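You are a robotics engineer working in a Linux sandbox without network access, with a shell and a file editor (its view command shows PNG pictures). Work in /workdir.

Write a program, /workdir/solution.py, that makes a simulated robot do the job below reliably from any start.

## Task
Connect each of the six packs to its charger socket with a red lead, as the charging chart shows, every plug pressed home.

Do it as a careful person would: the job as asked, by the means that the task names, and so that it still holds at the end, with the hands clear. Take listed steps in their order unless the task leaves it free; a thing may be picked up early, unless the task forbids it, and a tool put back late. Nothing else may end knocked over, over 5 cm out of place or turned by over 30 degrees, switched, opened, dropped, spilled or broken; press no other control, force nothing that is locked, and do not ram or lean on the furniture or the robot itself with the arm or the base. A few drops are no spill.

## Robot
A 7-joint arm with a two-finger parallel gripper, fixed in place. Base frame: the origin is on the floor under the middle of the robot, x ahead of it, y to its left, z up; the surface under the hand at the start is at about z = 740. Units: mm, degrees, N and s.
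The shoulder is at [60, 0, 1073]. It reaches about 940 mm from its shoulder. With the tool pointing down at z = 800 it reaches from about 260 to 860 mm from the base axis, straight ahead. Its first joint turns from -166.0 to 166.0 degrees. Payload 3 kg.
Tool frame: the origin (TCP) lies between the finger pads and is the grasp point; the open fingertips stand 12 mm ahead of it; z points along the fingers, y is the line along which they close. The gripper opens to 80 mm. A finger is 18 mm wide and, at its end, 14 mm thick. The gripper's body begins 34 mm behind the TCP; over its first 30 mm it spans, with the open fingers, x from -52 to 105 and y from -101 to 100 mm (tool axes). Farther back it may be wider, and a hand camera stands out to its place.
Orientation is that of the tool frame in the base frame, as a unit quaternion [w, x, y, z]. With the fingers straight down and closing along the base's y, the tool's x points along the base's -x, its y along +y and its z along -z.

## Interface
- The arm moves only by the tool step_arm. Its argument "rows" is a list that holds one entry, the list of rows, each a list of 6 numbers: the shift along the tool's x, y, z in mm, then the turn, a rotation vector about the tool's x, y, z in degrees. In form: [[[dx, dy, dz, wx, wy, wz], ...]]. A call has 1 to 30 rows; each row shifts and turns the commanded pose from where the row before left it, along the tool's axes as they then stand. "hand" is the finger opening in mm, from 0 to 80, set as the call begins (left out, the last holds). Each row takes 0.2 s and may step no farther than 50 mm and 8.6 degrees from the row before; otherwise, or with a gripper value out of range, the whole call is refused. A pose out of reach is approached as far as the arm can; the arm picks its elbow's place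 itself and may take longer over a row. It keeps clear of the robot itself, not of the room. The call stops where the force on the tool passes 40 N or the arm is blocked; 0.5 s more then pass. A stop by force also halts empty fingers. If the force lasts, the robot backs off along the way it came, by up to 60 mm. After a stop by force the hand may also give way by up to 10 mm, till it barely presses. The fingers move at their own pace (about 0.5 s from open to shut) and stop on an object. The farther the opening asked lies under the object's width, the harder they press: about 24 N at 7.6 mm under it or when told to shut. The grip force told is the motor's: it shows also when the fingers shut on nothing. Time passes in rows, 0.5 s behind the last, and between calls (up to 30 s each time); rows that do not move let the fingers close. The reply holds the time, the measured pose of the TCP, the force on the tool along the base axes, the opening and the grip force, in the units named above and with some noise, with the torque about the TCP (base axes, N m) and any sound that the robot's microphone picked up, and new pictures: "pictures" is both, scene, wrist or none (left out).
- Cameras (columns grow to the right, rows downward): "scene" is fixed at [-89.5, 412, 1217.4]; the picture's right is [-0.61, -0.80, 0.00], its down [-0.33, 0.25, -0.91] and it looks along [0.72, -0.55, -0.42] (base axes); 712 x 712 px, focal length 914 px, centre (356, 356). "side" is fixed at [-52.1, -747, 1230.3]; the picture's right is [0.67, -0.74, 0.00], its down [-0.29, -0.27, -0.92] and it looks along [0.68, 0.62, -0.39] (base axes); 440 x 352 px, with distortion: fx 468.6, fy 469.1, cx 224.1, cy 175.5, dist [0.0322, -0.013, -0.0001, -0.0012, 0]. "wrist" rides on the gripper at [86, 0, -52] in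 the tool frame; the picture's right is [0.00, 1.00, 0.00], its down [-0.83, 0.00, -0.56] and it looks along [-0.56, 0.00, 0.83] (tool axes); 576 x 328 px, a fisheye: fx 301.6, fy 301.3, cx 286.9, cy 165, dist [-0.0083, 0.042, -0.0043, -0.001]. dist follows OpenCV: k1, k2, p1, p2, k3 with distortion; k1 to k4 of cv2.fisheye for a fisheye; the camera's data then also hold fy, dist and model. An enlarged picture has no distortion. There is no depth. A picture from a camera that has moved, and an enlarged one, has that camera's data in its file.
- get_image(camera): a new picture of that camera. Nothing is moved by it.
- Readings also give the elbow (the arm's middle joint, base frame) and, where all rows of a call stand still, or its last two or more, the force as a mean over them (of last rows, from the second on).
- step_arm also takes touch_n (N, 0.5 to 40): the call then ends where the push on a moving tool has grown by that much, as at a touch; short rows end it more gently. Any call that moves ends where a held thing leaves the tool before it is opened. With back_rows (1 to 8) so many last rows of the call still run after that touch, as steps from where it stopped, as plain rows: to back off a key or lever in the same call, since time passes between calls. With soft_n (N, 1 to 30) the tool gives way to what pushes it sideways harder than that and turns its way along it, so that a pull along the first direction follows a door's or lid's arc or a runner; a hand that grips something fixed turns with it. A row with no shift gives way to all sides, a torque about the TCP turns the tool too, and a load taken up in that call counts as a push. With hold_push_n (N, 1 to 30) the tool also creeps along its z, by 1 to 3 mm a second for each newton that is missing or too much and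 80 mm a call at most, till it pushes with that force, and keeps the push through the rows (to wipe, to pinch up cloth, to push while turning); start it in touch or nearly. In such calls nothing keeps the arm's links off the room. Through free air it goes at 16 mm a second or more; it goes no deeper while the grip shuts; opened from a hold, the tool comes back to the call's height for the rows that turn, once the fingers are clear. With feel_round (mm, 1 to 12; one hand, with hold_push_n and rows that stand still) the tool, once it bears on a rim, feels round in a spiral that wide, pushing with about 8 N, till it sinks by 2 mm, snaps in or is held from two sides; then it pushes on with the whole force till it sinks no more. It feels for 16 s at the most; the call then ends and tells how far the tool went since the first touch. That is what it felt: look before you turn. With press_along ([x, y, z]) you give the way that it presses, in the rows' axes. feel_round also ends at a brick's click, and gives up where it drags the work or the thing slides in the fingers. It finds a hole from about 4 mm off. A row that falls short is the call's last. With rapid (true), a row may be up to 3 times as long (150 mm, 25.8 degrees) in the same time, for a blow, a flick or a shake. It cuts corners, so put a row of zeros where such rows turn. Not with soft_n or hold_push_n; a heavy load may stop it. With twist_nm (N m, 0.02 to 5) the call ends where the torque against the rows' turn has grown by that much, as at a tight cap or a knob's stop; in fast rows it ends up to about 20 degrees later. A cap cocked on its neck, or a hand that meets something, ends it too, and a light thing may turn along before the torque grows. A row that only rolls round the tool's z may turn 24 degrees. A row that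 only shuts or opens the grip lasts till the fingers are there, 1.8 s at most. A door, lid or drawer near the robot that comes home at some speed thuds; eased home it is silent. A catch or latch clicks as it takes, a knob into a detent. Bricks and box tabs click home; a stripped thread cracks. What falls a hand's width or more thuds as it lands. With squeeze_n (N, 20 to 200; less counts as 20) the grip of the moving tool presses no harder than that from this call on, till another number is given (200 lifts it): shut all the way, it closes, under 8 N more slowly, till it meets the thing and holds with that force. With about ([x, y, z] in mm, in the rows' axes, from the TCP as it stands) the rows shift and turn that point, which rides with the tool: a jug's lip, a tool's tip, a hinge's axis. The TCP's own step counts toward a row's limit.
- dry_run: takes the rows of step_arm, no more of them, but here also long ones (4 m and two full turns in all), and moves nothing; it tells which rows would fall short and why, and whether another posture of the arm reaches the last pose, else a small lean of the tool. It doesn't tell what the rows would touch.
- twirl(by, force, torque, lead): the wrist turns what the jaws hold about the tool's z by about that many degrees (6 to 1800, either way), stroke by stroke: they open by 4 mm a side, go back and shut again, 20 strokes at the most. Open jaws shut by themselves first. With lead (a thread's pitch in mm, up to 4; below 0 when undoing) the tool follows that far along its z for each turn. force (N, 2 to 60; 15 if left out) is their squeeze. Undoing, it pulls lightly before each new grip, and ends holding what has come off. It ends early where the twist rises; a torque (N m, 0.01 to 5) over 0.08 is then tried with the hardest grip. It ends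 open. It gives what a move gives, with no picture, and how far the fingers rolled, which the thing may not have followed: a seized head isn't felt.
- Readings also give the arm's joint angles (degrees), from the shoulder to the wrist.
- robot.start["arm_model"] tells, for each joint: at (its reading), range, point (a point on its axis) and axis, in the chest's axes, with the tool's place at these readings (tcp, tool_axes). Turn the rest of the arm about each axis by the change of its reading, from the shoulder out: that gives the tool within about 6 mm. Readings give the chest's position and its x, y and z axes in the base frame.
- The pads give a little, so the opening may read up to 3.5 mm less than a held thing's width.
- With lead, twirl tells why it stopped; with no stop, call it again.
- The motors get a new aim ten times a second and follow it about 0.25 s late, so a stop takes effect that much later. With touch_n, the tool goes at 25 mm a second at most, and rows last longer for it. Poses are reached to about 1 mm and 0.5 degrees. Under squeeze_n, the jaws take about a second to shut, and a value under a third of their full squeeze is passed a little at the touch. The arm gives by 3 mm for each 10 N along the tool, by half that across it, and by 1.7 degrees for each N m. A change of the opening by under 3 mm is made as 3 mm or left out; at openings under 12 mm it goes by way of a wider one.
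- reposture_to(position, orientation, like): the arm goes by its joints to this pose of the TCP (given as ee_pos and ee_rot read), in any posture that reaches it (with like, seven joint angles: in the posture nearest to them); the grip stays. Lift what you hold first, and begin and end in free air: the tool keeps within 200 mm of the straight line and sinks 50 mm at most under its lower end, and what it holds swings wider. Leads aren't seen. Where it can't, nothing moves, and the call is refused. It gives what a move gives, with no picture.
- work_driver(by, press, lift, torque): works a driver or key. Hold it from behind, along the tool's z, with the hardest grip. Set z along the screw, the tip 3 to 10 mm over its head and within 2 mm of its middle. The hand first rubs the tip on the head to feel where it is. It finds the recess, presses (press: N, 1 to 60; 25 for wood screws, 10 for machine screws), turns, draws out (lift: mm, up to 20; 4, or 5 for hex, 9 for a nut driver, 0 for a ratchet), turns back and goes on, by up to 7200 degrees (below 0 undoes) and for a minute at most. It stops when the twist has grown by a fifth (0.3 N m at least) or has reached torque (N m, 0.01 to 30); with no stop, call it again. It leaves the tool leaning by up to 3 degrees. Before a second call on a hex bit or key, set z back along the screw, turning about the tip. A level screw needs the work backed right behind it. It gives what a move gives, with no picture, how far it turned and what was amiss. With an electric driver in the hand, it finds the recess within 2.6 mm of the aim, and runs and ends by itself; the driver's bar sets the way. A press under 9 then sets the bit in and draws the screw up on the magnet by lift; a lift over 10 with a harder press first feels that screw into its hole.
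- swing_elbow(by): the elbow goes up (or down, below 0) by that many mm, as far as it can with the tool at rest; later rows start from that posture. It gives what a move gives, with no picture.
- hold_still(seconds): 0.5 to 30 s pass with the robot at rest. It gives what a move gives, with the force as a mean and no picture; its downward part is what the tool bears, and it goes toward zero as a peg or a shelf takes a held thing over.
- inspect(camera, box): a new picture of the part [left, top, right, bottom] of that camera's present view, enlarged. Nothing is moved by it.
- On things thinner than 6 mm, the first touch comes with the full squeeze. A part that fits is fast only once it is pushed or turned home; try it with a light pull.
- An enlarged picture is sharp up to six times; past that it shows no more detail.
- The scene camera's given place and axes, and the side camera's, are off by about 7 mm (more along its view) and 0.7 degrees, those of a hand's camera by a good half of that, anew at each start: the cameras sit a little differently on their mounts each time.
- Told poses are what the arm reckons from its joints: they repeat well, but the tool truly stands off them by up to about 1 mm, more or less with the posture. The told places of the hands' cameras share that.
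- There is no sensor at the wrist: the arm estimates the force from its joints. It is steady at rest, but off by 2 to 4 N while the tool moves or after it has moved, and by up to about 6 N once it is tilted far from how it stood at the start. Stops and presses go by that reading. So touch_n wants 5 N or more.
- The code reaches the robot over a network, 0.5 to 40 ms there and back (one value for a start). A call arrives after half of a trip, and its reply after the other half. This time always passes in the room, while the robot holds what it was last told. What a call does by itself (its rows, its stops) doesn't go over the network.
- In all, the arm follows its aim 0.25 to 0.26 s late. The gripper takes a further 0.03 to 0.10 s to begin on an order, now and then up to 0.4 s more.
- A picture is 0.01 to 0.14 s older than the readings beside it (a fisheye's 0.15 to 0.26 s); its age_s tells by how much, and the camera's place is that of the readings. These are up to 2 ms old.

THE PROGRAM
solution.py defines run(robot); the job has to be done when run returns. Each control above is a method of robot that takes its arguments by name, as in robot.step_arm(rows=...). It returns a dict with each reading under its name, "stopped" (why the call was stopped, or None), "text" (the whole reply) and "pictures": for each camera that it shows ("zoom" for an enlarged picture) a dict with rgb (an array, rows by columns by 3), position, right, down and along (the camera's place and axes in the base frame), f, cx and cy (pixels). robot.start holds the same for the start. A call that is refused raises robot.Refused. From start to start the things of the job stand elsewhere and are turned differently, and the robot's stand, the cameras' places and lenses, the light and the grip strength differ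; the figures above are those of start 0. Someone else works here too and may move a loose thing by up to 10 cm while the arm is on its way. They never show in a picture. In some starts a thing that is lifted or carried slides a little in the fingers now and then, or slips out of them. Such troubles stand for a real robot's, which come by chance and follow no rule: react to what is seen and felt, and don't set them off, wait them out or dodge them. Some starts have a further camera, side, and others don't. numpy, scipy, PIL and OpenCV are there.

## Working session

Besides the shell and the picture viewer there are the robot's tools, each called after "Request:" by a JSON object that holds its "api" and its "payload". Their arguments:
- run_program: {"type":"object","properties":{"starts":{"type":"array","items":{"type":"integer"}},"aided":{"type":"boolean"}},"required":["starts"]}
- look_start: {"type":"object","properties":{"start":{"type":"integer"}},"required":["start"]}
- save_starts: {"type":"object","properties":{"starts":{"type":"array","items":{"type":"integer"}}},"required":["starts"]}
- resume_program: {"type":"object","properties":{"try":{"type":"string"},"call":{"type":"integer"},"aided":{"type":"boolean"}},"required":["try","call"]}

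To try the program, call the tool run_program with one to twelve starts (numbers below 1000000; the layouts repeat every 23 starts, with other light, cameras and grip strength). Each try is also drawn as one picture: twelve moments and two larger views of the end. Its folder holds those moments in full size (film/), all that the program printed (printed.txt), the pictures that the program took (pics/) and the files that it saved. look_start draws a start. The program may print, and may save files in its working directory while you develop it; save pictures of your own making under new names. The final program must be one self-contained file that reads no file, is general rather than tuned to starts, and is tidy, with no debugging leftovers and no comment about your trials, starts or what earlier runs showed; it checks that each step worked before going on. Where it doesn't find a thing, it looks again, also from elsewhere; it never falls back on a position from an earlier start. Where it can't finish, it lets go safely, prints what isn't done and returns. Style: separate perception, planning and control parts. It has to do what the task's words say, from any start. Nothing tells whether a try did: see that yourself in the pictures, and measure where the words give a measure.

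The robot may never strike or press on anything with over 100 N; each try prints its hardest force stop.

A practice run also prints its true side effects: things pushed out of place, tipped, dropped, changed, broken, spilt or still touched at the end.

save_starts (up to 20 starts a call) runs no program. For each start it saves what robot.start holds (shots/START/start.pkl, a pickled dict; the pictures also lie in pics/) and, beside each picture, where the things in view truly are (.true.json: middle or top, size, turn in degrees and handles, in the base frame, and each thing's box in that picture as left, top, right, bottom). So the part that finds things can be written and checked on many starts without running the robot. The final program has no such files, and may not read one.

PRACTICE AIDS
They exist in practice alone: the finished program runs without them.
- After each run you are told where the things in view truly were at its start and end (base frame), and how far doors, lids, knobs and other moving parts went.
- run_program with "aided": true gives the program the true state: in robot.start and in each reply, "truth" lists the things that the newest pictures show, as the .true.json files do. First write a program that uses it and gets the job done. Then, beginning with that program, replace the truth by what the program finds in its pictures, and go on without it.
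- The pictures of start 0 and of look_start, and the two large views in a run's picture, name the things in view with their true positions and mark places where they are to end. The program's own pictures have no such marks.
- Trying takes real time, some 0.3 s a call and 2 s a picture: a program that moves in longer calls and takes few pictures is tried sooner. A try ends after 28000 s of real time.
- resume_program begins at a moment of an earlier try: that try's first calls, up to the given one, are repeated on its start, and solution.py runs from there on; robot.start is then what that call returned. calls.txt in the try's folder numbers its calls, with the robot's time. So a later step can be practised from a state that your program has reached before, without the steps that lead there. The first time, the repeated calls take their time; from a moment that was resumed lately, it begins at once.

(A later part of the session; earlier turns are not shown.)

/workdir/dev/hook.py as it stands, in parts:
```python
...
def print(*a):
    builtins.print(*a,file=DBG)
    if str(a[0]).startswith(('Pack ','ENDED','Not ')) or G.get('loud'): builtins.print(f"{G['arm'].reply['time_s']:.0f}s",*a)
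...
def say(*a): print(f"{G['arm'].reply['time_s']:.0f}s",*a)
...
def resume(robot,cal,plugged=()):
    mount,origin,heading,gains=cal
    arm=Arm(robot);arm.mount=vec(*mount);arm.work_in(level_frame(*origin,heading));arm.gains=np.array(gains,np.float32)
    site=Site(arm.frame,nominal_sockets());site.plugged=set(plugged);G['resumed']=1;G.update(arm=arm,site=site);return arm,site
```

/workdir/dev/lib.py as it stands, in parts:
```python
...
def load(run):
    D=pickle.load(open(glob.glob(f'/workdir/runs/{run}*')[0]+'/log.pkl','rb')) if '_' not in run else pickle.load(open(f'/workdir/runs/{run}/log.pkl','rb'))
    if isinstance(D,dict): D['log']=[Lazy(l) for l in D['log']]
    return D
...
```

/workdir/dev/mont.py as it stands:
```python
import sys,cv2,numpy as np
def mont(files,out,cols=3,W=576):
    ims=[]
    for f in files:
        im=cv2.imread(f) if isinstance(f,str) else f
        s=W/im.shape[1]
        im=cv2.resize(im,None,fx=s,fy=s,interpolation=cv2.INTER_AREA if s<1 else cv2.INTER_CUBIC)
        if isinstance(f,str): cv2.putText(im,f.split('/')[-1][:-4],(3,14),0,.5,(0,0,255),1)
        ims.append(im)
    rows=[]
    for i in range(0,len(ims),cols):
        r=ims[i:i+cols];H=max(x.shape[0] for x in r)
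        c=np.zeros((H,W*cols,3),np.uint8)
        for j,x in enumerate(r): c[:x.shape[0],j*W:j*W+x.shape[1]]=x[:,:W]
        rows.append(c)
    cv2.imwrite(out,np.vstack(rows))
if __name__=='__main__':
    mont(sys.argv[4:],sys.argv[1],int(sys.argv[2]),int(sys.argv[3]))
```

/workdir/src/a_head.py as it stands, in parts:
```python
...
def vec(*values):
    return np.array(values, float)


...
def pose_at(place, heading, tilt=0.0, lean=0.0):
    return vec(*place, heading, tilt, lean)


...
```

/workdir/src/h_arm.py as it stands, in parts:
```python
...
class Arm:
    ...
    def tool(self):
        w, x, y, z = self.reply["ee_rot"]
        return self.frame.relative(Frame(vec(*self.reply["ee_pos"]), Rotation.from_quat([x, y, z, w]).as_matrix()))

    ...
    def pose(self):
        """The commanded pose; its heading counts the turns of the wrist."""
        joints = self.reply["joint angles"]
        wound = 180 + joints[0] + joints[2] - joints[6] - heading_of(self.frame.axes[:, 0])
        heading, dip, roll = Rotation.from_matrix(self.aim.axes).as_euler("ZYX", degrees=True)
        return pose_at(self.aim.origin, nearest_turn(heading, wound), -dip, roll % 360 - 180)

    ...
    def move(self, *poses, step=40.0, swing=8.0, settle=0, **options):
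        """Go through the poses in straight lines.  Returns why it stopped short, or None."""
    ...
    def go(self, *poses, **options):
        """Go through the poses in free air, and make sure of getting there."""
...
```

```bash
cd /workdir; cat dev/hook.py dev/build.sh dev/e.py dev/log.sh dev/show2.py; ls runs | tail -15; cat src/e_chart.py
```

```text
# ---- dev hooks
import pickle, time, sys, traceback
LOG=[];G={}
import builtins
DBG=open('dbg.txt','w',buffering=1)
def show(*a): builtins.print(*a);builtins.print(*a,file=DBG)
def print(*a):
    builtins.print(*a,file=DBG)
    if str(a[0]).startswith(('Pack ','ENDED','Not ')) or G.get('loud'): builtins.print(f"{G['arm'].reply['time_s']:.0f}s",*a)
SCENES=True
np.set_printoptions(precision=1,suppress=True,linewidth=200)
_look=Arm.look
def look(self,size,at=(288,164)):
    v=_look(self,size,at)
    f=sys._getframe(1);tag=f.f_code.co_name
    if tag=='look_at': tag=sys._getframe(2).f_code.co_name
    LOG.append(dict(tag=tag,t=self.reply['time_s'],jpg=cv2.imencode('.png',np.clip(v.rgb,0,255).astype(np.uint8))[1],tool=(v.tool.origin,v.tool.axes),told=(v.told.origin,v.told.axes),f=v.focal,c=v.centre,mount=v.mount.copy(),frame=(self.frame.origin,self.frame.axes),gains=self.gains,opening=self.opening,plugged=sorted(G['site'].plugged) if 'site' in G else []))
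    G['arm']=self
    return v
Arm.look=look
def save(**extra):
    if 'site' in G: extra.update(sockets=G['site'].sockets)
    pickle.dump(dict(log=LOG,**extra),open('log.pkl','wb'))
def descr(p): 
    a=p.axes; return f"{along_plug(p,19)} h{heading_of(a[:,0]):.0f} p{np.degrees(np.arcsin(-a[2,0])):.0f} r{np.degrees(np.arctan2(a[2,1],a[2,2])):.0f}"
def say(*a): print(f"{G['arm'].reply['time_s']:.0f}s",*a)
def aided(arm): return arm.robot.start.get('truth') is not None
def truths(arm):
    if not aided(arm): return []
    return [(arm.frame.inward(t['centre']),t.get('yaw'),t.get('tilt')) for t in arm.robot.get_image(camera='scene').get('truth') or [] if 'plug' in t['name']]
def near(arm,c):
    return ' '.join(f"err{c-p} tilt{t}" for p,y,t in truths(arm) if np.linalg.norm(p-c)<20)
def seats(arm):
    T=truths(arm);out=''
    for k in sorted(G['site'].plugged):
        c=along_plug(G['site'].plug_in(k),19)
        for p,y,t in T:
            if np.linalg.norm(p-c)<20: out+=f" {'pc'[k//6]}{k%6+1}:{(p-c)[2]:.1f}/{t}"
    return out
def scene(arm,tag='scene'):
    if not SCENES: return
    if 'cam' not in G: G['cam']=arm.robot.get_image(camera='scene')['pictures']['scene']
    c=G['cam']
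    P=arm.frame.outward(vec(0,np.clip(arm.tool.origin[1],-150,150)*0.5,60))-c['position']
    u=np.array([P@c['right'],P@c['down']])/(P@c['along'])*c['f']+[c['cx'],c['cy']]
    u=np.clip(u,200,510).astype(int).tolist()
    pic=arm.robot.inspect(camera='scene',box=[u[0]-200,u[1]-200,u[0]+200,u[1]+200])['pictures']['zoom']
    LOG.append(dict(tag=tag,t=arm.reply['time_s'],jpg=cv2.imencode('.png',pic['rgb'])[1]))
def wrap(name,after=None,before=None):
    f=globals()[name]
    def g(*a,**k):
        if before: before(*a,**k)
        try: r=f(*a,**k)
        except Trouble as t:
            if not getattr(t,'seen',0): t.seen=1;say('TROUBLE in',name,t,G['arm'].pose,G['arm'].opening);scene(G['arm'],'trouble')
            raise
        if after: after(r,*a,**k)
        return r
    globals()[name]=g
def _site(r,arm):
    G['site']=r;print('CAL=',(arm.mount.round(3).tolist(),arm.frame.origin.round(2).tolist(),round(heading_of(arm.frame.axes[:,0]),3),arm.gains.astype(float).round(4).tolist()),r.sockets[6:].mean(0))
wrap('measure_site',_site)
wrap('measure_plug',lambda r,arm,*a:say('plug',descr(r),near(arm,along_plug(r,19))))
wrap('measure_held',lambda r,arm:say(' held',r.origin,f"{dip_of(r):.0f}",'W'))
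wrap('pick',lambda r,arm,g:say('pick',g.pose,'w',arm.opening,f"dz{arm.tool.origin[2]-g.pose[2]:.1f}",arm.reply['gripper_force']))
wrap('press_home',lambda r,arm,m:(say(' pressed',arm.tool.origin-m[:3],arm.pose[3:]-m[3:],arm.sounds),))
wrap('plug_into_pack',lambda r,arm,site,h,k:(say(f'PACK {k+1}',seats(arm)),scene(arm,'pack')))
wrap('plug_into_charger',lambda r,arm,site,h,k,c:(say(f'CHARGER {c-5}',seats(arm),arm.sounds),scene(arm,'charger')))
wrap('unplug',lambda r,arm,*a:(say('UNPLUGGED',arm.sounds,seats(arm)),scene(arm,'unplug')))
for n in ('lay_out','stand_up','take_loose_lead','fetch_lead','measure_again'): wrap(n)
wrap('rake',lambda r,arm,p,e:(say('RAKED',p),scene(arm,'rake')))
MOST_TROUBLES=5
def final_views(arm,site):
    for y,h,t in ((75,180,0),(-75,180,0),(-75,270,5),(75,270,5),(75,95,5),(-75,95,5)):
        look_at(arm,site,vec(48,y,60),250,280,h,t)
    G['truth']=truths(arm)
_run=run
def run(robot):
    try:
        _run(robot)
        if len(G['site'].plugged)>7 and not G.get('resumed'): final_views(G['arm'],G['site'])
    except Trouble as t: print('ENDED',t)
    finally:
        G['loud']=0
        if 'site' in G: show('END',seats(G['arm']))
        save(truth=G.get('truth'))
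def resume(robot,cal,plugged=()):
    mount,origin,heading,gains=cal
    arm=Arm(robot);arm.mount=vec(*mount);arm.work_in(level_frame(*origin,heading));arm.gains=np.array(gains,np.float32)
    site=Site(arm.frame,nominal_sockets());site.plugged=set(plugged);G['resumed']=1;G.update(arm=arm,site=site);return arm,site
#!/bin/bash
# build.sh test.py  -> dev build; build.sh -> final
cd /workdir
if [ -z "$1" ]; then cat src/*.py > solution.py; else cat src/*.py dev/hook.py "$@" > solution.py; fi
python3 -m py_compile solution.py
import re
def sub(f,a,b):
    s=open(f).read(); assert s.count(a)==1,(f,a,s.count(a)); open(f,'w').write(s.replace(a,b))
def cut(f,name):
    s=open(f).read(); m=re.search(r'^def '+name+r'\(.*?(?=^def |^class |^@|^# ---|\Z)',s,re.S|re.M); assert m,name
    open(f,'w').write(s[:m.start()]+s[m.end():])
def put(f,name,text):
    s=open(f).read(); m=re.search(r'^def '+name+r'\(.*?(?=^def |^class |^@|^# ---|\Z)',s,re.S|re.M); assert m,name
    open(f,'w').write(s[:m.start()]+text.strip('\n')+('\n\n\n' if m.end()<len(s) else '\n')+s[m.end():])
#!/bin/bash
# log.sh run [from_s [to_s]] : compact dbg log
grep -v -e pressed -e CAL /workdir/runs/$1/dbg.txt | awk -v a=${2:-0} -v b=${3:-99999} '{if ($1 ~ /^[0-9]+s$/) t=$1+0} t>=a && t<=b' | sed -e 's/  */ /g' -e 's/ err\[[^]]*\]//' | cut -c1-150 | awk '/held/{printf "%s", " d" $(NF-1); next} /peck/{printf "%s", " peck(" $2 "," $3 ")"; next} {printf "\n%s", $0}'; echo
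"""show2.py cols W run:tags:idx,idx ... : montage over several runs"""
exec(open('/workdir/dev/lib.py').read())
import os
if os.path.exists('/workdir/v/a.png'): os.remove('/workdir/v/a.png')
ims=[]
for spec in sys.argv[3:]:
    run,tags,*idx=spec.split(':')
    L=[l for l in load(run)['log'] if l['tag'] in tags.split(',') or tags=='all']
    if idx and idx[0].startswith('t'): L=[min(L,key=lambda l:abs(l['t']-float(t))) for t in idx[0][1:].split(',')]
    elif idx: L=[L[int(k)] for k in idx[0].split(',')]
    for l in L:
        im=bgr(l['rgb']);cv2.putText(im,f"{run.split('start')[-1]} {l['tag']} {l['t']:.0f}",(3,28),0,1,(255,0,0),2);ims.append(im)
mont(ims,'/workdir/v/a.png',int(sys.argv[1]),int(sys.argv[2]))
036_start0
037_start0
037_start13
037_start20
037_start4
038_start4
039_start0
039_start13
039_start20
039_start4
040_start0
041_start14
041_start16
041_start3
041_start9


# ---------------------------------------------------------------------------
# Perception: the chart
# ---------------------------------------------------------------------------

def chart_colours(view):
    """The colours of the chart's swatches for the sockets 1 to 6; None if they are not all seen.

    The swatches stand in a row, and a red line leads from each up to its number."""
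    rgb = cv2.GaussianBlur(view.rgb, (0, 0), 1.0)
    red = 1 - rgb[..., 1] / (rgb[..., 0] + 5)
    coloured = ndimage.binary_opening(hue_saturation(rgb)[1] > 0.35, iterations=4)
    marks = np.array([part.mean(0) for part in blobs(coloured, 300)]).reshape(-1, 2)
    marks = marks[view.at_height(marks, CHARGER_TOP)[:, 0] > CHARGER_BACK]
    leftward = view.camera().axes[1, :2]
    best, best_score = None, 9.0
    for a, b in itertools.permutations(marks, 2):
        for steps in range(3, 6):
            step = (b - a) / steps
            pitch = np.linalg.norm(step)
            if step @ leftward > -0.8 * pitch:
                continue
            upward = vec(step[1], -step[0])
            line = (np.linspace(-0.3, 0.3, 25)[:, None, None] * step + np.linspace(0.7, 1.0, 6)[:, None] * upward)
            for first in range(6 - steps):
                slots = a + (np.arange(6) - first)[:, None] * step
                misses = np.linalg.norm(slots[:, None] - marks, axis=2).min(1) / pitch
                lines = sample(red, slots[:, None, None] + line).mean(2).max(1)
                score = ramp(misses, 0.4, 0.15).sum() + ramp(lines, 0.1, 0.25).sum()
                if score > best_score and view.shows(slots, pitch / 3).all():
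                    best, best_score = slots, score
    return None if best is None else sample(cv2.GaussianBlur(rgb, (0, 0), 2.0), best)


def pack_colours(view):
    """The colours of the packs from the left, taken beside their sockets."""
    beside = np.array([(x, y, 0) for x in (-8, 0, 8) for y in (-16, -13, 13, 16)])
    return np.median(view.colours(nominal_sockets()[:6, None] + beside), axis=1)


def match_colours(packs, swatches):
    """For each pack the number (from 0) of the swatch of its colour; None if that is not clear."""
    def tint(colours):
        hue, saturation = hue_saturation(colours)
        return ramp(saturation, 0.12, 0.3) * np.exp(1j * np.radians(hue))

    apart = abs(tint(packs)[:, None] - tint(swatches))
    chosen = linear_sum_assignment(apart)[1]
    return chosen.tolist() if apart[range(6), chosen].max() < 0.5 else None
```

View /workdir/start0/pics/000_scene.png

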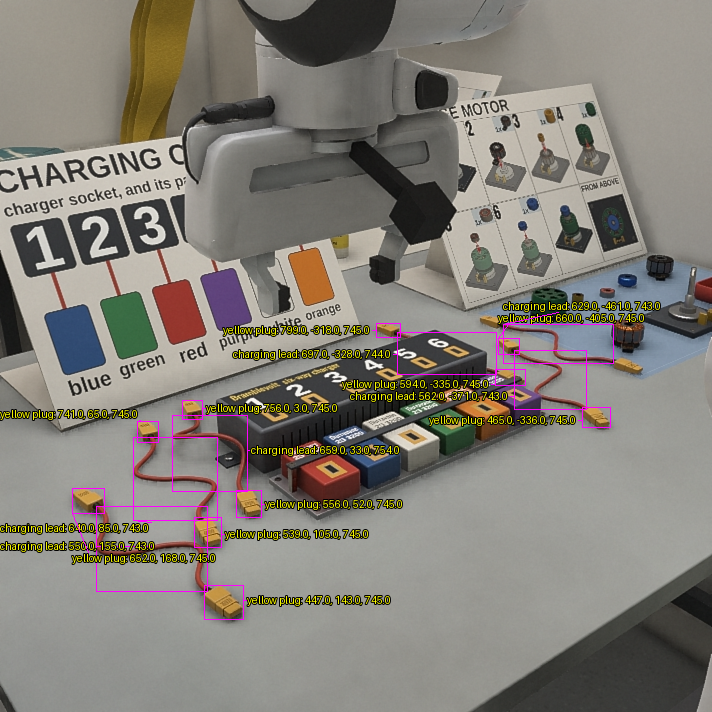

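```bash
cd /workdir; for r in 041_start3 041_start16; do echo "== $r"; dev/log.sh $r; done; cat dev/lib.py
```

```text
== 041_start3

42s pick [ -64.3 -161. 14. 164.5 12. 0. ] w 16.2 dz0.5 24.5
72s plug [-135. 90.8 5.3] h88 p-1 r-179 tilt90
80s pick [-135.3 81.3 15.2 88.1 46. 0. ] w 16.2 dz0.0 24.7 d43 d90 d90 peck(0,0)
119s PACK 4 p4:-0.6/0
130s plug [ -37.2 -139.6 19. ] h-110 p51 r33 tilt39
138s pick [ -40.3 -136.8 32.7 220.3 0.9 12. ] w 16.0 dz0.8 24.9 d41 d78 d86 d86 peck(0,0)
186s CHARGER 2 p4:-0.6/0 c2:-0.6/0 ['snap']
202s plug [ 12.5 183.1 5.4] h150 p-1 r0 tilt90
210s pick [ 19.7 181.8 17.4 150.4 0. 12. ] w 16.3 dz-0.2 25.0
243s pick [-197.2 1. 12.4 101.4 0. 0. ] w 3.7 dz-0.1 25.8
270s plug [-200.9 156.8 5. ] h105 p-1 r2 tilt90
277s pick [-198.4 147.6 15.2 105.3 46. 0. ] w 16.2 dz-0.1 24.7 d41
283s TROUBLE in stand_up the arm fell short [-197.8 147.4 56. 89.9 2.5 0.2] 16.2
Not yet: the arm fell short.
295s TROUBLE in take_loose_lead the arm fell short [-86.3 -3.4 329.8 180.5 30.5 -0.7] 80.0
Not yet: the arm fell short.
307s plug [-155.9 158.8 4.9] h102 p-1 r2 tilt90
314s pick [-154. 149.5 15.2 102.1 46. 0. ] w 16.2 dz-0.7 24.9 d42
319s TROUBLE in stand_up the arm fell short [-154.3 148.3 56.3 90.6 2.4 0.3] 16.2
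Not yet: the arm fell short.
331s TROUBLE in take_loose_lead the arm fell short [-86.3 -4.8 329. 180.2 30.6 -0.5] 80.0
Not yet: the arm fell short.
342s plug [-148.2 166.8 5.1] h96 p-1 r-0 tilt90
350s pick [-147.1 157.2 15.2 96.3 46. 0. ] w 16.2 dz0.2 25.1 d43
355s TROUBLE in stand_up the arm fell short [-146.4 150.7 56.2 90.3 2.8 -0. ] 16.2
Not yet: the arm fell short.
END p4:-0.6/0 c2:-0.6/0
== 041_start16

45s plug [ -2.9 174.8 5.3] h163 p-1 r3 tilt90
52s pick [ -5.2 178.1 17.4 163.3 0. 12. ] w 16.2 dz0.2 22.0
85s pick [-157. 0.3 12.4 137.2 0. 0. ] w 4.1 dz0.2 22.1
116s pick [-106.1 -15. 14. 274.2 12. 0. ] w 16.1 dz-0.1 22.4
146s pick [-171.9 -0.4 12.4 134.2 0. 0. ] w 3.8 dz-0.1 22.0
176s TROUBLE in pick the fingers did not shut on what they were meant to [-107.8 -32.8 20.2 270.5 -0. 12. ] 0.0
Not yet: the fingers did not shut on what they were meant to.
198s TROUBLE in pick the fingers did not shut on what they were meant to [-94.8 -31.7 22.8 289. 0. -12. ] 0.0
Not yet: the fingers did not shut on what they were meant to.
219s TROUBLE in pick the fingers did not shut on what they were meant to [-106.9 -33.9 20.1 271.3 0. 12. ] 0.0
Not yet: the fingers did not shut on what they were meant to.
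240s TROUBLE in pick the fingers did not shut on what they were meant to [-94.7 -38.1 21.9 276.8 0. -0. ] 0.0
Not yet: the fingers did not shut on what they were meant to.
260s pick [-93.3 -3.8 12.4 96.6 0. 0. ] w 4.0 dz-0.2 22.1
290s pick [-180.1 29.4 14. 252.5 12. 0. ] w 16.3 dz0.3 22.0
326s pick [-142.7 45.7 24.5 389.2 0. 0. ] w 9.6 dz0.1 21.8
354s plug [-188.8 56.5 8.9] h101 p15 r2 tilt75
361s pick [-187.4 49. 20. 101.1 33.2 0. ] w 16.2 dz0.3 22.3 d48 d47 d47 d49 d75 d89
408s TROUBLE in plug_into_pack the arm fell short [-155.4 -36.2 242.7 90.1 8.3 0.2] 16.1
Not yet: the arm fell short.
END 
import glob,pickle,sys,json
exec(''.join(open(f).read() for f in sorted(glob.glob('/workdir/src/*.py'))))
np.set_printoptions(precision=2,suppress=True,linewidth=170)
sys.path.insert(0,'/workdir/dev')
from mont import mont
def mkview(l): return View(l['rgb'].astype(np.float32),Frame(*l['tool']),Frame(*l['told']),l['f'],l['c'],l['mount'])
class Lazy(dict):
    def __missing__(self,k):
        if k=='rgb': return cv2.imdecode(self['jpg'],1)
        raise KeyError(k)
def load(run):
    D=pickle.load(open(glob.glob(f'/workdir/runs/{run}*')[0]+'/log.pkl','rb')) if '_' not in run else pickle.load(open(f'/workdir/runs/{run}/log.pkl','rb'))
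    if isinstance(D,dict): D['log']=[Lazy(l) for l in D['log']]
    return D
def bgr(v): return np.ascontiguousarray(np.clip(v.rgb if hasattr(v,'rgb') else v,0,255).astype(np.uint8)[...,::-1])
def oldviews(run,tag=None,mount=np.zeros(6)):
    out=[]
    for l in load(run):
        if l['cam']!='wrist' or l['box'] is None or (tag is not None and l['tag']!=tag): continue
        p=l['pic'];T=Frame(l['p'],l['R']);A=Rotation.from_matrix(np.array([p[k] for k in('right','down','along')]).T).as_matrix()
        out.append(View(p['rgb'].astype(np.float32),T,T.relative(Frame(p['position'],A)),p['f'],vec(p['cx'],p['cy']),mount))
    return out
SURVEY={k:(f'013_start{k}' if k==1 else f'014_start{k}' if k<12 else f'015_start{k}') for k in range(23)}
def ortho(v,x0,x1,y0,y1,z=4,res=1.0):
    xs=np.arange(x1,x0,-res);ys=np.arange(y1,y0,-res)
    P=np.stack(np.broadcast_arrays(xs[:,None],ys[None,:],z*1.0),-1)
    return v.colours(P)
def draw(im,v,plug,c=(0,255,0)):
    for part in PLUG_CORNERS:
        h=cv2.convexHull((v.project(plug.outward(part))*16).astype(np.int32)); cv2.polylines(im,[h],True,c,1,cv2.LINE_AA,4)
def descr(p): 
    a=p.axes; return f"{along_plug(p,19)} h{heading_of(a[:,0]):.1f} pitch{np.degrees(np.arcsin(-a[2,0])):.1f} roll{np.degrees(np.arctan2(a[2,1],a[2,2])):.1f}"
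```

```bash
cd /workdir; for r in 041_start9 041_start14; do echo "== $r"; dev/log.sh $r; done; ls runs/041_start3; head -30 runs/041_start3/calls.txt
```

```text
== 041_start9

41s pick [-62.6 212.1 14. 200.1 12. 0. ] w 16.2 dz0.1 26.4
69s plug [-135.5 -119.1 5.6] h-92 p-1 r-1 tilt90
77s pick [-135.2 -109.4 15.2 268.5 46. 0. ] w 16.0 dz0.3 27.0 d42 d68 d87 d87 peck(0,0)
123s PACK 3 p3:0.2/1
133s plug [-66.9 142.8 17.5] h131 p50 r160 tilt41
141s pick [-68. 139.8 31.3 149.2 4.8 -12. ] w 16.2 dz0.7 26.8 d52 d80 d84 d86 d87 peck(0,0) peck(0,2.2) peck(0,-2.2)
222s CHARGER 5 p3:0.2/1 c5:0.2/1 ['snap']
240s pick [ 33.7 -249. 14. 179.3 12. 0. ] w 16.2 dz0.9 27.3
271s plug [-144.8 87.1 5.4] h93 p-0 r-175 tilt90
279s pick [-144.3 77.4 15.2 92.6 46. 0. ] w 16.0 dz0.3 27.1 d50 d78 d90 d90 peck(0,0)
324s PACK 4 p3:0.2/1 p4:0.2/1 c5:0.2/1
335s plug [ -64.9 -143.9 17.6] h-128 p51 r19 tilt40
342s pick [ -66.2 -141.6 31.6 220.1 4.6 12. ] w 16.0 dz0.7 26.5 d52 d82 d87 d86 peck(0,0)
392s CHARGER 2 p3:0.2/1 p4:0.2/0 c2:0.2/0 c5:0.2/0 ['snap']
408s plug [ 37.4 190.6 5.7] h165 p-1 r-0 tilt90
416s pick [ 44.7 191.3 17.4 165.3 0. 12. ] w 16.2 dz0.8 27.2
446s plug [-131.3 -117.8 6.3] h-90 p-1 r-2 tilt90
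455s pick [-131.3 -107.9 15.2 270. 46. 0. ] w 16.2 dz0.2 27.1 d47 d53 d90 d90 peck(0,0) peck(0,2.2)
514s PACK 2 p2:0.2/1 p3:0.2/1 p4:0.2/1 c2:0.2/0 c5:0.2/0
523s plug [-79.4 196.2 17.6] h129 p47 r148 tilt44
531s pick [-80.3 192.4 31.3 153.3 6.9 -12. ] w 16.2 dz-0.5 27.0 d51 d52 d76 d79 d82 d84 d84 d84 d85 peck(0,0)
613s CHARGER 1 p2:0.2/1 p3:0.2/1 p4:0.2/1 c1:0.2/0 c2:0.2/0 c5:0.2/0 ['snap']
631s pick [ 145. -193.6 12.4 117.7 0. 0. ] w 3.9 dz0.3 26.8
660s pick [-119.2 14.3 12.4 162. 0. 0. ] w 3.9 dz0.1 26.7
686s pick [-216.8 19.1 12.4 212.4 0. 0. ] w 3.6 dz-0.0 26.6
714s pick [-205.3 79.5 14. 185.9 12. 0. ] w 16.2 dz-0.1 27.1
743s pick [-187.5 -2.4 12.4 111.2 0. 0. ] w 3.9 dz-0.0 26.7
770s plug [-208.7 153. 5.7] h102 p-0 r-175 tilt90
777s pick [-206.7 143.5 15.2 102.1 46. 0. ] w 16.0 dz0.3 27.3 d49 d80 d91 d91 peck(0,0)
824s PACK 5 p2:0.2/1 p3:0.2/1 p4:0.2/1 p5:0.2/0 c1:0.2/0 c2:0.2/0 c5:0.2/0
840s pick [ -0. -75. 53.7 90. 0. 0. ] w 17.1 dz3.7 27.5
845s UNPLUGGED ['snap', 'pop'] p2:0.2/1 p3:0.2/1 p4:0.2/1 c1:0.2/0 c2:0.2/0 c5:0.2/0
877s pick [-176.4 55.7 14. 129.3 12. 0. ] w 16.0 dz0.6 27.3
908s plug [-135.2 -118. 6. ] h-81 p-1 r2 tilt90
916s pick [-136.8 -108.4 15.2 279.5 46. 0. ] w 16.2 dz0.1 26.8 d42 d89 d89 peck(0,0)
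960s PACK 1 p1:0.2/0 p2:0.2/1 p3:0.2/1 p4:0.2/1 c1:0.2/6 c2:0.2/0 c5:0.2/0
976s TROUBLE in pick the fingers came down on something [ 3.9 123.3 63.6 269.5 -0.2 2.1] 29.1
Not yet: the fingers came down on something.
997s TROUBLE in pick the fingers came down on something [ 1. 125.1 66.8 269.9 -0.2 0.2] 29.4
Not yet: the fingers came down on something.
1011s pick [ -0. 125. 53.7 270. 0. 0. ] w 18.2 dz3.1 26.6
1013s TROUBLE in unplug the arm was stopped on its way (stopped in row 6: the force on the tool passed its limit at 54 N (the readings are from after 
Not yet: the arm was stopped on its way (stopped in row 6: the force on the tool passed its limit at 54 N (the readings are from after the stop); the 
1033s pick [-109.1 106.6 14. 166.6 12. 0. ] w 17.4 dz-0.0 26.6
1061s plug [-132.4 -112. 8.2] h-120 p1 r-19 tilt89
1071s pick [-183.8 -2.7 12.4 150.6 0. 0. ] w 3.9 dz-0.0 26.8
1098s plug [-79.8 -26.9 8.8] h-123 p1 r-20 tilt89
1105s pick [-80.9 -28.4 12.4 229.5 0. 0. ] w 18.2 dz0.1 27.0
1132s plug [-133.1 -105.8 8.4] h-118 p1 r-22 tilt89
1142s pick [-187.7 1.6 12.4 157. 0. 0. ] w 4.2 dz0.2 27.7
1168s plug [-71.8 -23.5 8.4] h-120 p1 r-23 tilt90
1175s pick [-72.9 -25.1 12.4 226.4 0. 0. ] w 17.6 dz0.1 26.8
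1202s plug [-133.3 -107.8 8.2] h-121 p0 r-22 tilt90
1212s pick [-185.4 1.6 12.4 156.5 0. 0. ] w 4.2 dz-0.1 26.8
1228s TROUBLE in take_loose_lead no lead could be laid out [-135. 80. 175. 156.5 -0. 0. ] 20.2
Not yet: no lead could be laid out.
1241s plug [-74.9 -25.8 7.7] h-122 p1 r-22 tilt90
1248s pick [-76. -27.3 12.4 230.6 0. 0. ] w 17.6 dz-0.2 27.1
1275s plug [-133.9 -105.9 7.8] h-120 p1 r-22 tilt90
1285s pick [-186.9 2.7 12.4 156. 0. 0. ] w 4.2 dz0.1 27.3
1312s plug [-77.2 -26.7 7.5] h-124 p2 r-19 tilt89
1318s pick [-78.4 -28.1 12.4 234.7 0. 0. ] w 17.1 dz-0.1 27.1
1346s plug [-131.5 -104.5 7.7] h-120 p1 r-21 tilt89
1356s pick [-171.8 -1.7 12.4 138.5 0. 0. ] w 3.9 dz-0.0 27.3
1384s pick [-101.8 -22.2 14. 231.8 12. 0. ] w 17.9 dz-0.3 26.5
1410s plug [-133.1 -114. 8.1] h-120 p0 r-22 tilt90
1420s pick [-190. -6.7 12.4 160.3 0. 0. ] w 4.2 dz-0.0 26.9
1436s TROUBLE in take_loose_lead no lead could be laid out [-135. 80. 175. 160.3 -0. 0. ] 20.2
Not yet: no lead could be laid out.
END p2:0.2/1 p3:0.2/1 p4:0.2/1 c1:1.2/6 c2:0.2/0 c5:0.2/0
== 041_start14

41s plug [-33.3 183.8 5.3] h180 p-1 r2 tilt90
48s pick [-36.5 185.9 17.4 182.5 0. 12. ] w 16.1 dz1.0 28.9
77s plug [-131.4 -107.7 5.6] h-91 p-1 r-0 tilt90
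85s pick [-131.3 -98. 15.2 269.4 46. 0. ] w 16.1 dz0.3 28.7 d41 d76 d91 d88 peck(0,0)
132s PACK 3 p3:0.3/1
142s plug [-54.4 143. 17. ] h124 p49 r163 tilt42
150s pick [-55.5 140.4 30.9 135.5 6.4 -12. ] w 16.1 dz0.8 29.0 d51 d76 d87 d86 peck(0,0)
200s CHARGER 5 p3:0.3/1 c5:0.4/3 ['snap']
218s pick [ 28.9 -227.6 14. 199.1 12. 0. ] w 16.1 dz-0.5 29.3
248s plug [-141.9 88.1 5.6] h92 p-0 r-176 tilt90
256s pick [-141.6 78.4 15.2 91.5 46. 0. ] w 16.1 dz0.2 28.9 d49 d80 d89 d89 peck(0,0)
302s PACK 4 p3:0.3/1 p4:0.3/1 c5:0.4/2
312s plug [ -66.1 -142.7 17.8] h-129 p51 r20 tilt40
320s pick [ -67.5 -139.9 31.7 213.1 3.6 12. ] w 16.1 dz-0.2 29.0 d53 d68 d84 d86 d88 peck(0,0)
376s CHARGER 2 p3:0.3/1 p4:0.3/1 c2:0.4/2 c5:0.4/2 ['snap']
391s pick [-52.6 231.7 14. 187.8 12. 0. ] w 16.1 dz1.0 29.3
419s plug [-135.2 -117.8 5.4] h-92 p-1 r1 tilt90
427s pick [-134.8 -108.1 15.2 268.1 46. 0. ] w 16.1 dz0.0 29.1 d42 d90 d89 peck(0,0)
466s PACK 2 p2:0.3/0 p3:0.3/1 p4:0.3/1 c2:0.4/2 c5:0.4/2
476s plug [-66.1 193.1 17.4] h130 p49 r160 tilt42
484s pick [-67.1 190. 31.2 147.6 5.7 -12. ] w 15.9 dz1.1 28.6 d42
492s TROUBLE in stand_up the arm fell short [-118.2 155.1 71.7 147.7 -17.7 0.3] 15.9
Not yet: the arm fell short.
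512s plug [-96.9 158.9 17.9] h151 p52 r159 tilt39
519s pick [-97.5 155.8 31.8 169.1 2.5 -12. ] w 16.1 dz0.5 28.6 d51 d84 d86 d86 peck(0,0)
566s CHARGER 1 p2:0.3/1 p3:0.3/1 p4:0.3/1 c1:0.4/2 c2:0.4/2 c5:0.4/2 ['snap']
582s plug [ 42.3 -324.9 5.3] h-160 p-1 r4 
589s pick [ 50. -322.1 12.4 200.9 0. 0. ] w 16.1 dz-0.5 28.9
620s plug [-142.2 89.6 6.1] h92 p-1 r-175 tilt90
628s pick [-141.8 79.8 15.2 92.4 46. 0. ] w 16.1 dz0.3 28.6 d41 d90 d90 peck(0,0)
668s PACK 5 p2:0.3/1 p3:0.3/1 p4:0.3/1 p5:0.3/1 c1:0.4/2 c2:0.4/2 c5:0.4/1
677s plug [ -63.8 -194.7 17.3] h-128 p50 r19 
685s pick [ -64.9 -192.2 31.2 220.2 5.3 12. ] w 16.1 dz-0.0 29.4 d55 d61 d90 d90 d90 peck(0,0)
736s CHARGER 6 p2:0.3/1 p3:0.3/1 p4:0.3/1 p5:0.3/0 c1:0.4/2 c2:0.4/2 c5:0.4/1 ['snap']
751s pick [-20.3 310.5 14. 194.5 12. 0. ] w 16.1 dz0.5 28.5
778s plug [-135. -119. 5.6] h-92 p-1 r1 tilt90
786s pick [-134.7 -109.3 15.2 268.3 46. 0. ] w 16.1 dz0.1 28.9 d41 d90 d90 peck(0,0)
826s PACK 1 p1:0.3/0 p2:0.3/1 p3:0.3/1 p4:0.3/1 p5:0.3/0 c1:0.4/3 c2:0.4/2 c5:0.4/1
837s plug [-59.6 243.3 18. ] h127 p51 r161 tilt40
844s pick [-61. 241. 31.9 138.8 4.4 -12. ] w 16.1 dz0.3 29.4 d50 d90 d91 peck(0,0)
888s CHARGER 3 p1:0.3/1 p2:0.3/1 p3:0.3/1 p4:0.3/1 p5:0.3/0 c1:0.4/3 c2:0.4/3 c3:0.4/0 c5:0.4/1 ['snap']
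932s TROUBLE in fetch_lead no loose lead is found [ 81.4 400. 280.9 180.1 30. -0. ] 80.0
Not yet: no loose lead is found.
947s plug [ -3.9 -173. 5.8] h-165 p-1 r-1 tilt90
954s pick [ -6.2 -176.4 17.4 196.2 0. -12. ] w 16.3 dz0.2 28.7
984s plug [-126.1 104.9 6. ] h82 p-0 r-176 tilt90
992s pick [-127.5 95.2 15.2 81.6 46. 0. ] w 16.1 dz0.1 29.2 d42 d42 d87 d87 peck(0,0)
1040s PACK 6 p1:0.3/1 p2:0.3/1 p3:0.3/1 p4:0.3/1 p6:0.3/1 c1:0.4/3 c2:0.4/3 c3:0.4/0 c5:0.4/1
1049s plug [ -87.4 -196.1 17. ] h-138 p35 r74 tilt56
1058s TROUBLE in pick the fingers came down on something [ 0.4 -126.2 63.8 90. 0. -1.1] 28.5
Not yet: the fingers came down on something.
1080s plug [ -92.7 -202.5 13.8] h-136 p21 r54 tilt69
1094s pick [ -0. -125. 53.7 90. 0. 0. ] w 18.4 dz3.1 28.5
1096s TROUBLE in unplug the arm fell short [ -0.5 -124.1 64.6 89.9 0.2 1.2] 16.1
Not yet: the arm fell short.
1116s plug [ -96.5 -123.6 8.8] h100 p13 r-179 tilt76
1124s pick [ -95.1 -131.4 19.6 100.1 34.9 0. ] w 16.1 dz-0.0 29.1 d40 d85 d91 d91 peck(0,0)
1169s PACK 6 p1:0.3/1 p2:0.3/1 p3:0.3/1 p4:0.3/1 p6:0.3/1 c1:0.4/3 c2:0.4/3 c3:0.4/0 c5:0.4/1
1174s pick [ -0. -125. 53.7 90. 0. 0. ] w 16.3 dz1.0 28.6
1179s UNPLUGGED ['snap', 'pop'] p1:0.3/1 p2:0.3/1 p3:0.3/1 p4:0.3/1 c1:0.4/3 c2:0.4/3 c3:0.4/0 c5:0.4/1
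1213s pick [-145.9 0.9 12.4 96.2 0. 0. ] w 3.9 dz0.6 28.8
1242s pick [-144.5 -5.2 12.4 76.7 0. 0. ] w 3.5 dz0.1 29.3
1272s pick [-139.2 78.5 12.4 83.9 0. 0. ] w 3.9 dz-0.1 29.2
1302s pick [-139.2 73.9 12.4 107.9 0. 0. ] w 3.9 dz-0.2 29.5
1328s pick [-214.9 169.2 14. 157.1 12. 0. ] w 17.5 dz0.0 29.2
1360s pick [-111.9 -3.9 12.4 53.3 0. 0. ] w 3.9 dz0.1 28.7
1375s TROUBLE in take_loose_lead no lead could be laid out [-135. 80.1 175. 53.2 -0. -0. ] 20.0
Not yet: no lead could be laid out.
END p1:0.3/1 p2:0.3/1 p3:0.3/1 p4:0.3/1 c1:0.4/3 c2:0.4/3 c3:0.4/0 c5:0.4/1
calls.txt
dbg.txt
film
film.png
log.pkl
pics
printed.txt
solution.py
1 3.6 s step_arm
2 3.6 s inspect
3 6.2 s step_arm
4 6.2 s inspect
5 9.6 s step_arm
6 9.6 s inspect
7 11.7 s step_arm
8 11.7 s inspect
9 18.2 s step_arm
10 18.3 s inspect
11 20.6 s step_arm
12 20.6 s inspect
13 22.6 s step_arm
14 22.6 s inspect
15 28.3 s step_arm
16 28.3 s inspect
17 30.6 s step_arm
18 30.6 s inspect
19 33.0 s step_arm
20 33.0 s inspect
21 38.2 s step_arm
22 39.6 s step_arm
23 40.9 s step_arm
24 42.4 s step_arm
25 48.9 s step_arm
26 50.8 s step_arm
27 55.0 s step_arm
28 56.9 s step_arm
29 58.2 s step_arm
30 59.5 s step_arm
```

```bash
cd /workdir; awk '$2>268 && $2<297' runs/041_start3/calls.txt; head -1 runs/041_start3/dbg.txt; python3 -c "
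import pickle
s=pickle.load(open('shots/0/start.pkl','rb')); import pprint; pprint.pprint(s['arm_model'],width=170,compact=True)"; cat dev/holds.py; ls dev
```

```text
152 269.6 s step_arm
153 269.6 s inspect
154 270.1 s get_image
155 272.6 s step_arm
156 273.9 s step_arm
157 275.2 s step_arm
158 276.8 s step_arm
159 280.0 s step_arm
160 280.9 s step_arm
161 280.9 s inspect
162 282.7 s step_arm
163 282.7 s inspect
164 284.9 s step_arm
165 285.8 s step_arm
166 287.1 s step_arm
167 290.4 s step_arm
168 294.7 s step_arm
169 294.7 s inspect
170 295.9 s step_arm
171 296.6 s step_arm
CAL= ([-0.948, 1.577, 2.466, -0.63, 0.395, -0.08], [568.89, -41.98, 740.89], 0.046, [1.0027, 0.9878, 1.0101]) [97.3 -0.1 51. ]
{'at': [8.65, -31.36, 1.61, 159.15, 1.09, 52.25, 9.36],
 'axis': [[0.0, 0.0, 1.0], [-0.1504, 0.9886, 0.0], [-0.5146, -0.0783, 0.8539], [-0.1741, 0.9846, -0.0147], [0.7797, 0.1287, -0.6128], [-0.1626, 0.9867, 0.0004],
          [-0.0008, 0.0003, -1.0]],
 'point': [[60.0, 0.0, 0.0], [60.0, 0.0, 0.0], [-102.6, -24.7, 269.8], [-33.3, -11.8, 312.7], [315.7, 47.3, 142.6], [315.7, 47.3, 142.6], [402.4, 61.7, 35.5]],
 'range': [[-164.0, 164.0], [-99.0, 99.0], [-164.0, 164.0], [6.0, 174.0], [-164.0, 164.0], [-33.0, 179.0], [-209.0, 119.0]],
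 'slides': [False, False, False, False, False, False, False],
 'tcp': [402.3, 61.7, -64.5],
 'tool_axes': [[-1.0, 0.0001, 0.0008], [0.0001, 1.0, 0.0003], [-0.0008, 0.0003, -1.0]]}
exec(open('/workdir/dev/lib.py').read())
import time
ims=[];CS=cable_stretches
for k in map(int,sys.argv[1:]):
    L=load(SURVEY[k])['log'];site=Site(Frame(*L[-1]['frame']),nominal_sockets())
    full=Site(site.frame,site.sockets);full.plugged=set(range(12))-{0,5}
    V=[mkview(l) for l in L if l['tag']=='side'];parts=[]
    for v,(y0,y1) in zip(V,((130,330),(-330,-130))):
        im=bgr(ortho(v,-110,320,y0,y1));t0=time.time()
        g=best_hold(site,v,lambda p:True);cable_stretches=lambda v:[s for s in CS(v) if abs(s[0][1])<(212 if k in (9,2,20,19,21) else 192)];r=best_rake(full,v);r=r and r[0];cable_stretches=CS
        px=lambda p:(int(y1-p[1]),int(320-p[0]))
        if g: cv2.circle(im,px(g.pose),8,(0,255,0),2)
        if r is not None: cv2.line(im,*[px(tool_frame(r).outward([-9,s,12])) for s in(-14,14)],(255,0,0),2)
        far=[s[0].round() for s in cable_stretches(v) if abs(s[0][1])>385]
        print(k,f'{time.time()-t0:.1f}s',None if r is None else round(full.room(r,0),1),len(far),end=' | ')
        parts.append(im)
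    im=np.concatenate(parts,1);cv2.putText(im,str(k),(180,30),0,1,(255,0,0),2);ims.append(im)
mont(ims,'/workdir/v/a.png',6,270)
ba0.py
ba1.py
ba2.py
base.py
build.sh
e.py
heldcheck.py
holds.py
hook.py
lib.py
log.sh
mont.py
none.py
show.py
show2.py
t_a.py
t_common.py
t_one.py
t_survey.py
t_two.py
```

```bash
cd /workdir; cat > dev/t_a.py <<'E'
def _run(robot):
    arm,site=resume(robot,([-0.948, 1.577, 2.466, -0.63, 0.395, -0.08], [568.89, -41.98, 740.89], 0.046, [1.0027, 0.9878, 1.0101]),(3,7))
    G['loud']=1
    say(arm.pose,arm.reply['joint angles'],arm.reply['elbow'])
    try: arm.go(arm.pose+vec(-20,0,10,0,0,0))
    except Trouble as t: print(t)
    say(arm.pose,arm.reply['text'])
    try: arm.go(pose_at((-198,148,56),90,-30),step=15)
    except Trouble as t: print(t)
    say(arm.pose,arm.reply['text'])
    print(robot.dry_run(rows=[[[0,0,0,0,8,0]]*4])['text'])
    print(robot.dry_run(rows=[[[0,0,0,0,-8,0]]*4])['text'])
E
dev/build.sh dev/t_a.py
```

```text
(no output)
```

Request:
{"api": "resume_program", "payload": {"try": "041_start3", "call": 161}}

```text
start 3: the program ran to its end; ended at 283 s after 4 calls; force stops 0; side effects: ch lead0 a is still touched; picture: runs/042_start3/film.png
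truly, at the start (base frame, mm): charging lead middle [692.0, 113.0, 743.0]; yellow plug middle [581.0, 140.0, 745.0], turned -120.0 degrees; charging lead middle [669.0, 202.0, 743.0]; yellow plug middle [772.0, 202.0, 745.0], turned -90.0 degrees; yellow plug middle [566.0, 202.0, 745.0], turned -90.0 degrees; charging lead middle [713.0, 289.0, 743.0]; yellow plug middle [815.0, 301.0, 745.0], turned -84.0 degrees; yellow plug middle [610.0, 278.0, 745.0], turned -84.0 degrees; charging lead middle [598.0, -237.0, 746.0]; yellow plug middle [696.0, -254.0, 745.0], turned -105.0 degrees; yellow plug middle [496.0, -201.0, 745.0], turned -105.0 degrees; charging lead middle [658.0, -258.0, 743.0]; yellow plug middle [761.0, -268.0, 745.0], turned -96.0 degrees; yellow plug middle [556.0, -248.0, 745.0], turned -96.0 degrees; charging lead middle [689.0, -319.0, 743.0]; yellow plug middle [792.0, -321.0, 745.0], turned -91.0 degrees
truly, at the end (base frame, mm): charging lead middle [411.0, 18.0, 798.0]; yellow plug middle [357.0, 104.0, 792.0], turned 180.0 degrees; yellow plug middle [437.0, -85.0, 751.0], turned -140.0 degrees; charging lead middle [669.0, 202.0, 743.0]; yellow plug middle [772.0, 202.0, 745.0], turned -90.0 degrees; yellow plug middle [566.0, 202.0, 745.0], turned -90.0 degrees; charging lead middle [713.0, 289.0, 743.0]; yellow plug middle [815.0, 301.0, 745.0], turned -84.0 degrees; yellow plug middle [610.0, 278.0, 745.0], turned -84.0 degrees; charging lead middle [629.0, -30.0, 837.0]; yellow plug middle [569.0, -68.0, 784.0], turned -1.0 degrees; yellow plug middle [666.0, 32.0, 802.0], turned -180.0 degrees; charging lead middle [657.0, -258.0, 743.0]; yellow plug middle [761.0, -268.0, 745.0], turned -96.0 degrees; yellow plug middle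 [554.0, -248.0, 745.0], turned -96.0 degrees; charging lead middle [689.0, -319.0, 743.0]
281s 281s [-198.1  147.4   60.    90.3   15.    -0. ] [131.6, -13.8, -114.9, 167.3, 35.7, 3.4, 69.8] [188.9, -31.9, 1372.0]
282s 282s [-218.1  147.4   70.1   90.3   15.    -0. ] time_s: 281.6
ee_pos: [350.1, 105.0, 810.7]
ee_rot: [-0.092, 0.701, 0.702, 0.093]
force: [1.1, 0.7, 0.9]
moment: [-0.07, 0.21, 0.12]
grip_width: 16.2
gripper_force: 24.8
joint angles: [117.1, -10.7, -96.6, 170.2, 45.9, 4.7, 64.1]
elbow: [164.0, -22.9, 1381.9]
joints allow a turn about the tool's z of: [60.0, -160.0]
chest position: [0.2, 0.0, 1072.9]
chest axes: [[1.0, 0.0, 0.0], [0.0, 1.0, 0.0], [0.0, 0.0, 1.0]]
283s the arm fell short
283s 283s [-211.9  147.4   65.8   89.8    0.2    0.1] time_s: 282.9
ee_pos: [356.9, 105.2, 806.7]
ee_rot: [-0.002, 0.708, 0.706, 0.001]
force: [1.3, -0.1, 1.8]
moment: [0.06, 0.22, 0.09]
grip_width: 16.2
gripper_force: 25.5
joint angles: [164.3, -3.4, -148.5, 169.9, -11.8, 7.3, 117.6]
elbow: [156.8, 17.0, 1384.0]
out of reach, approached as far as the arm can: row 3 (row 3: joint 1, 7 at its end (1 is at the shoulder); short by 5.0 mm and 8.0 degrees)
joints allow a turn about the tool's z of: [0.0, -160.0]
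chest position: [0.1, 0.1, 1072.9]
chest axes: [[1.0, 0.0, 0.0], [0.0, 1.0, 0.0], [0.0, 0.0, 1.0]]
283s every row is in reach
283s would fall short: row 1, 2, 3, 4 (row 1: joint 1, 7 at its end (1 is at the shoulder); short by 1.0 mm and 8.0 degrees; another posture of the arm reaches the last pose)
END
```

```bash
cd /workdir; cat > dev/t_a.py <<'E'
def _run(robot):
    arm,site=resume(robot,([-0.948, 1.577, 2.466, -0.63, 0.395, -0.08], [568.89, -41.98, 740.89], 0.046, [1.0027, 0.9878, 1.0101]),(3,7))
    G['loud']=1
    J=lambda s:print(s,arm.tool.origin,arm.pose[3:],arm.reply['joint angles'],arm.reply['elbow'])
    J('a')
    arm.reply=robot.swing_elbow(by=100);J('swung');print(arm.reply['text'].split('\n')[-4:])
    j=arm.reply['joint angles']
    arm.reply=robot.reposture_to(position=arm.reply['ee_pos'],orientation=arm.reply['ee_rot'],like=[16,0,0,j[3],0,30,100]);J('rep');print(arm.reply['text'].split('\n')[-4:])
    arm.aim=arm.tool
    for k in range(3):
        for p in ((-198,148,45,90,-30),(-198,148,30,90,0),(-198,148,60,90,15),(-155,0,250,90,0),(-155,0,250,270,0),(-155,0,250,90,0)):
            arm.move(vec(*p,0),step=15);J('')
E
dev/build.sh dev/t_a.py
```

```text
(no output)
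```

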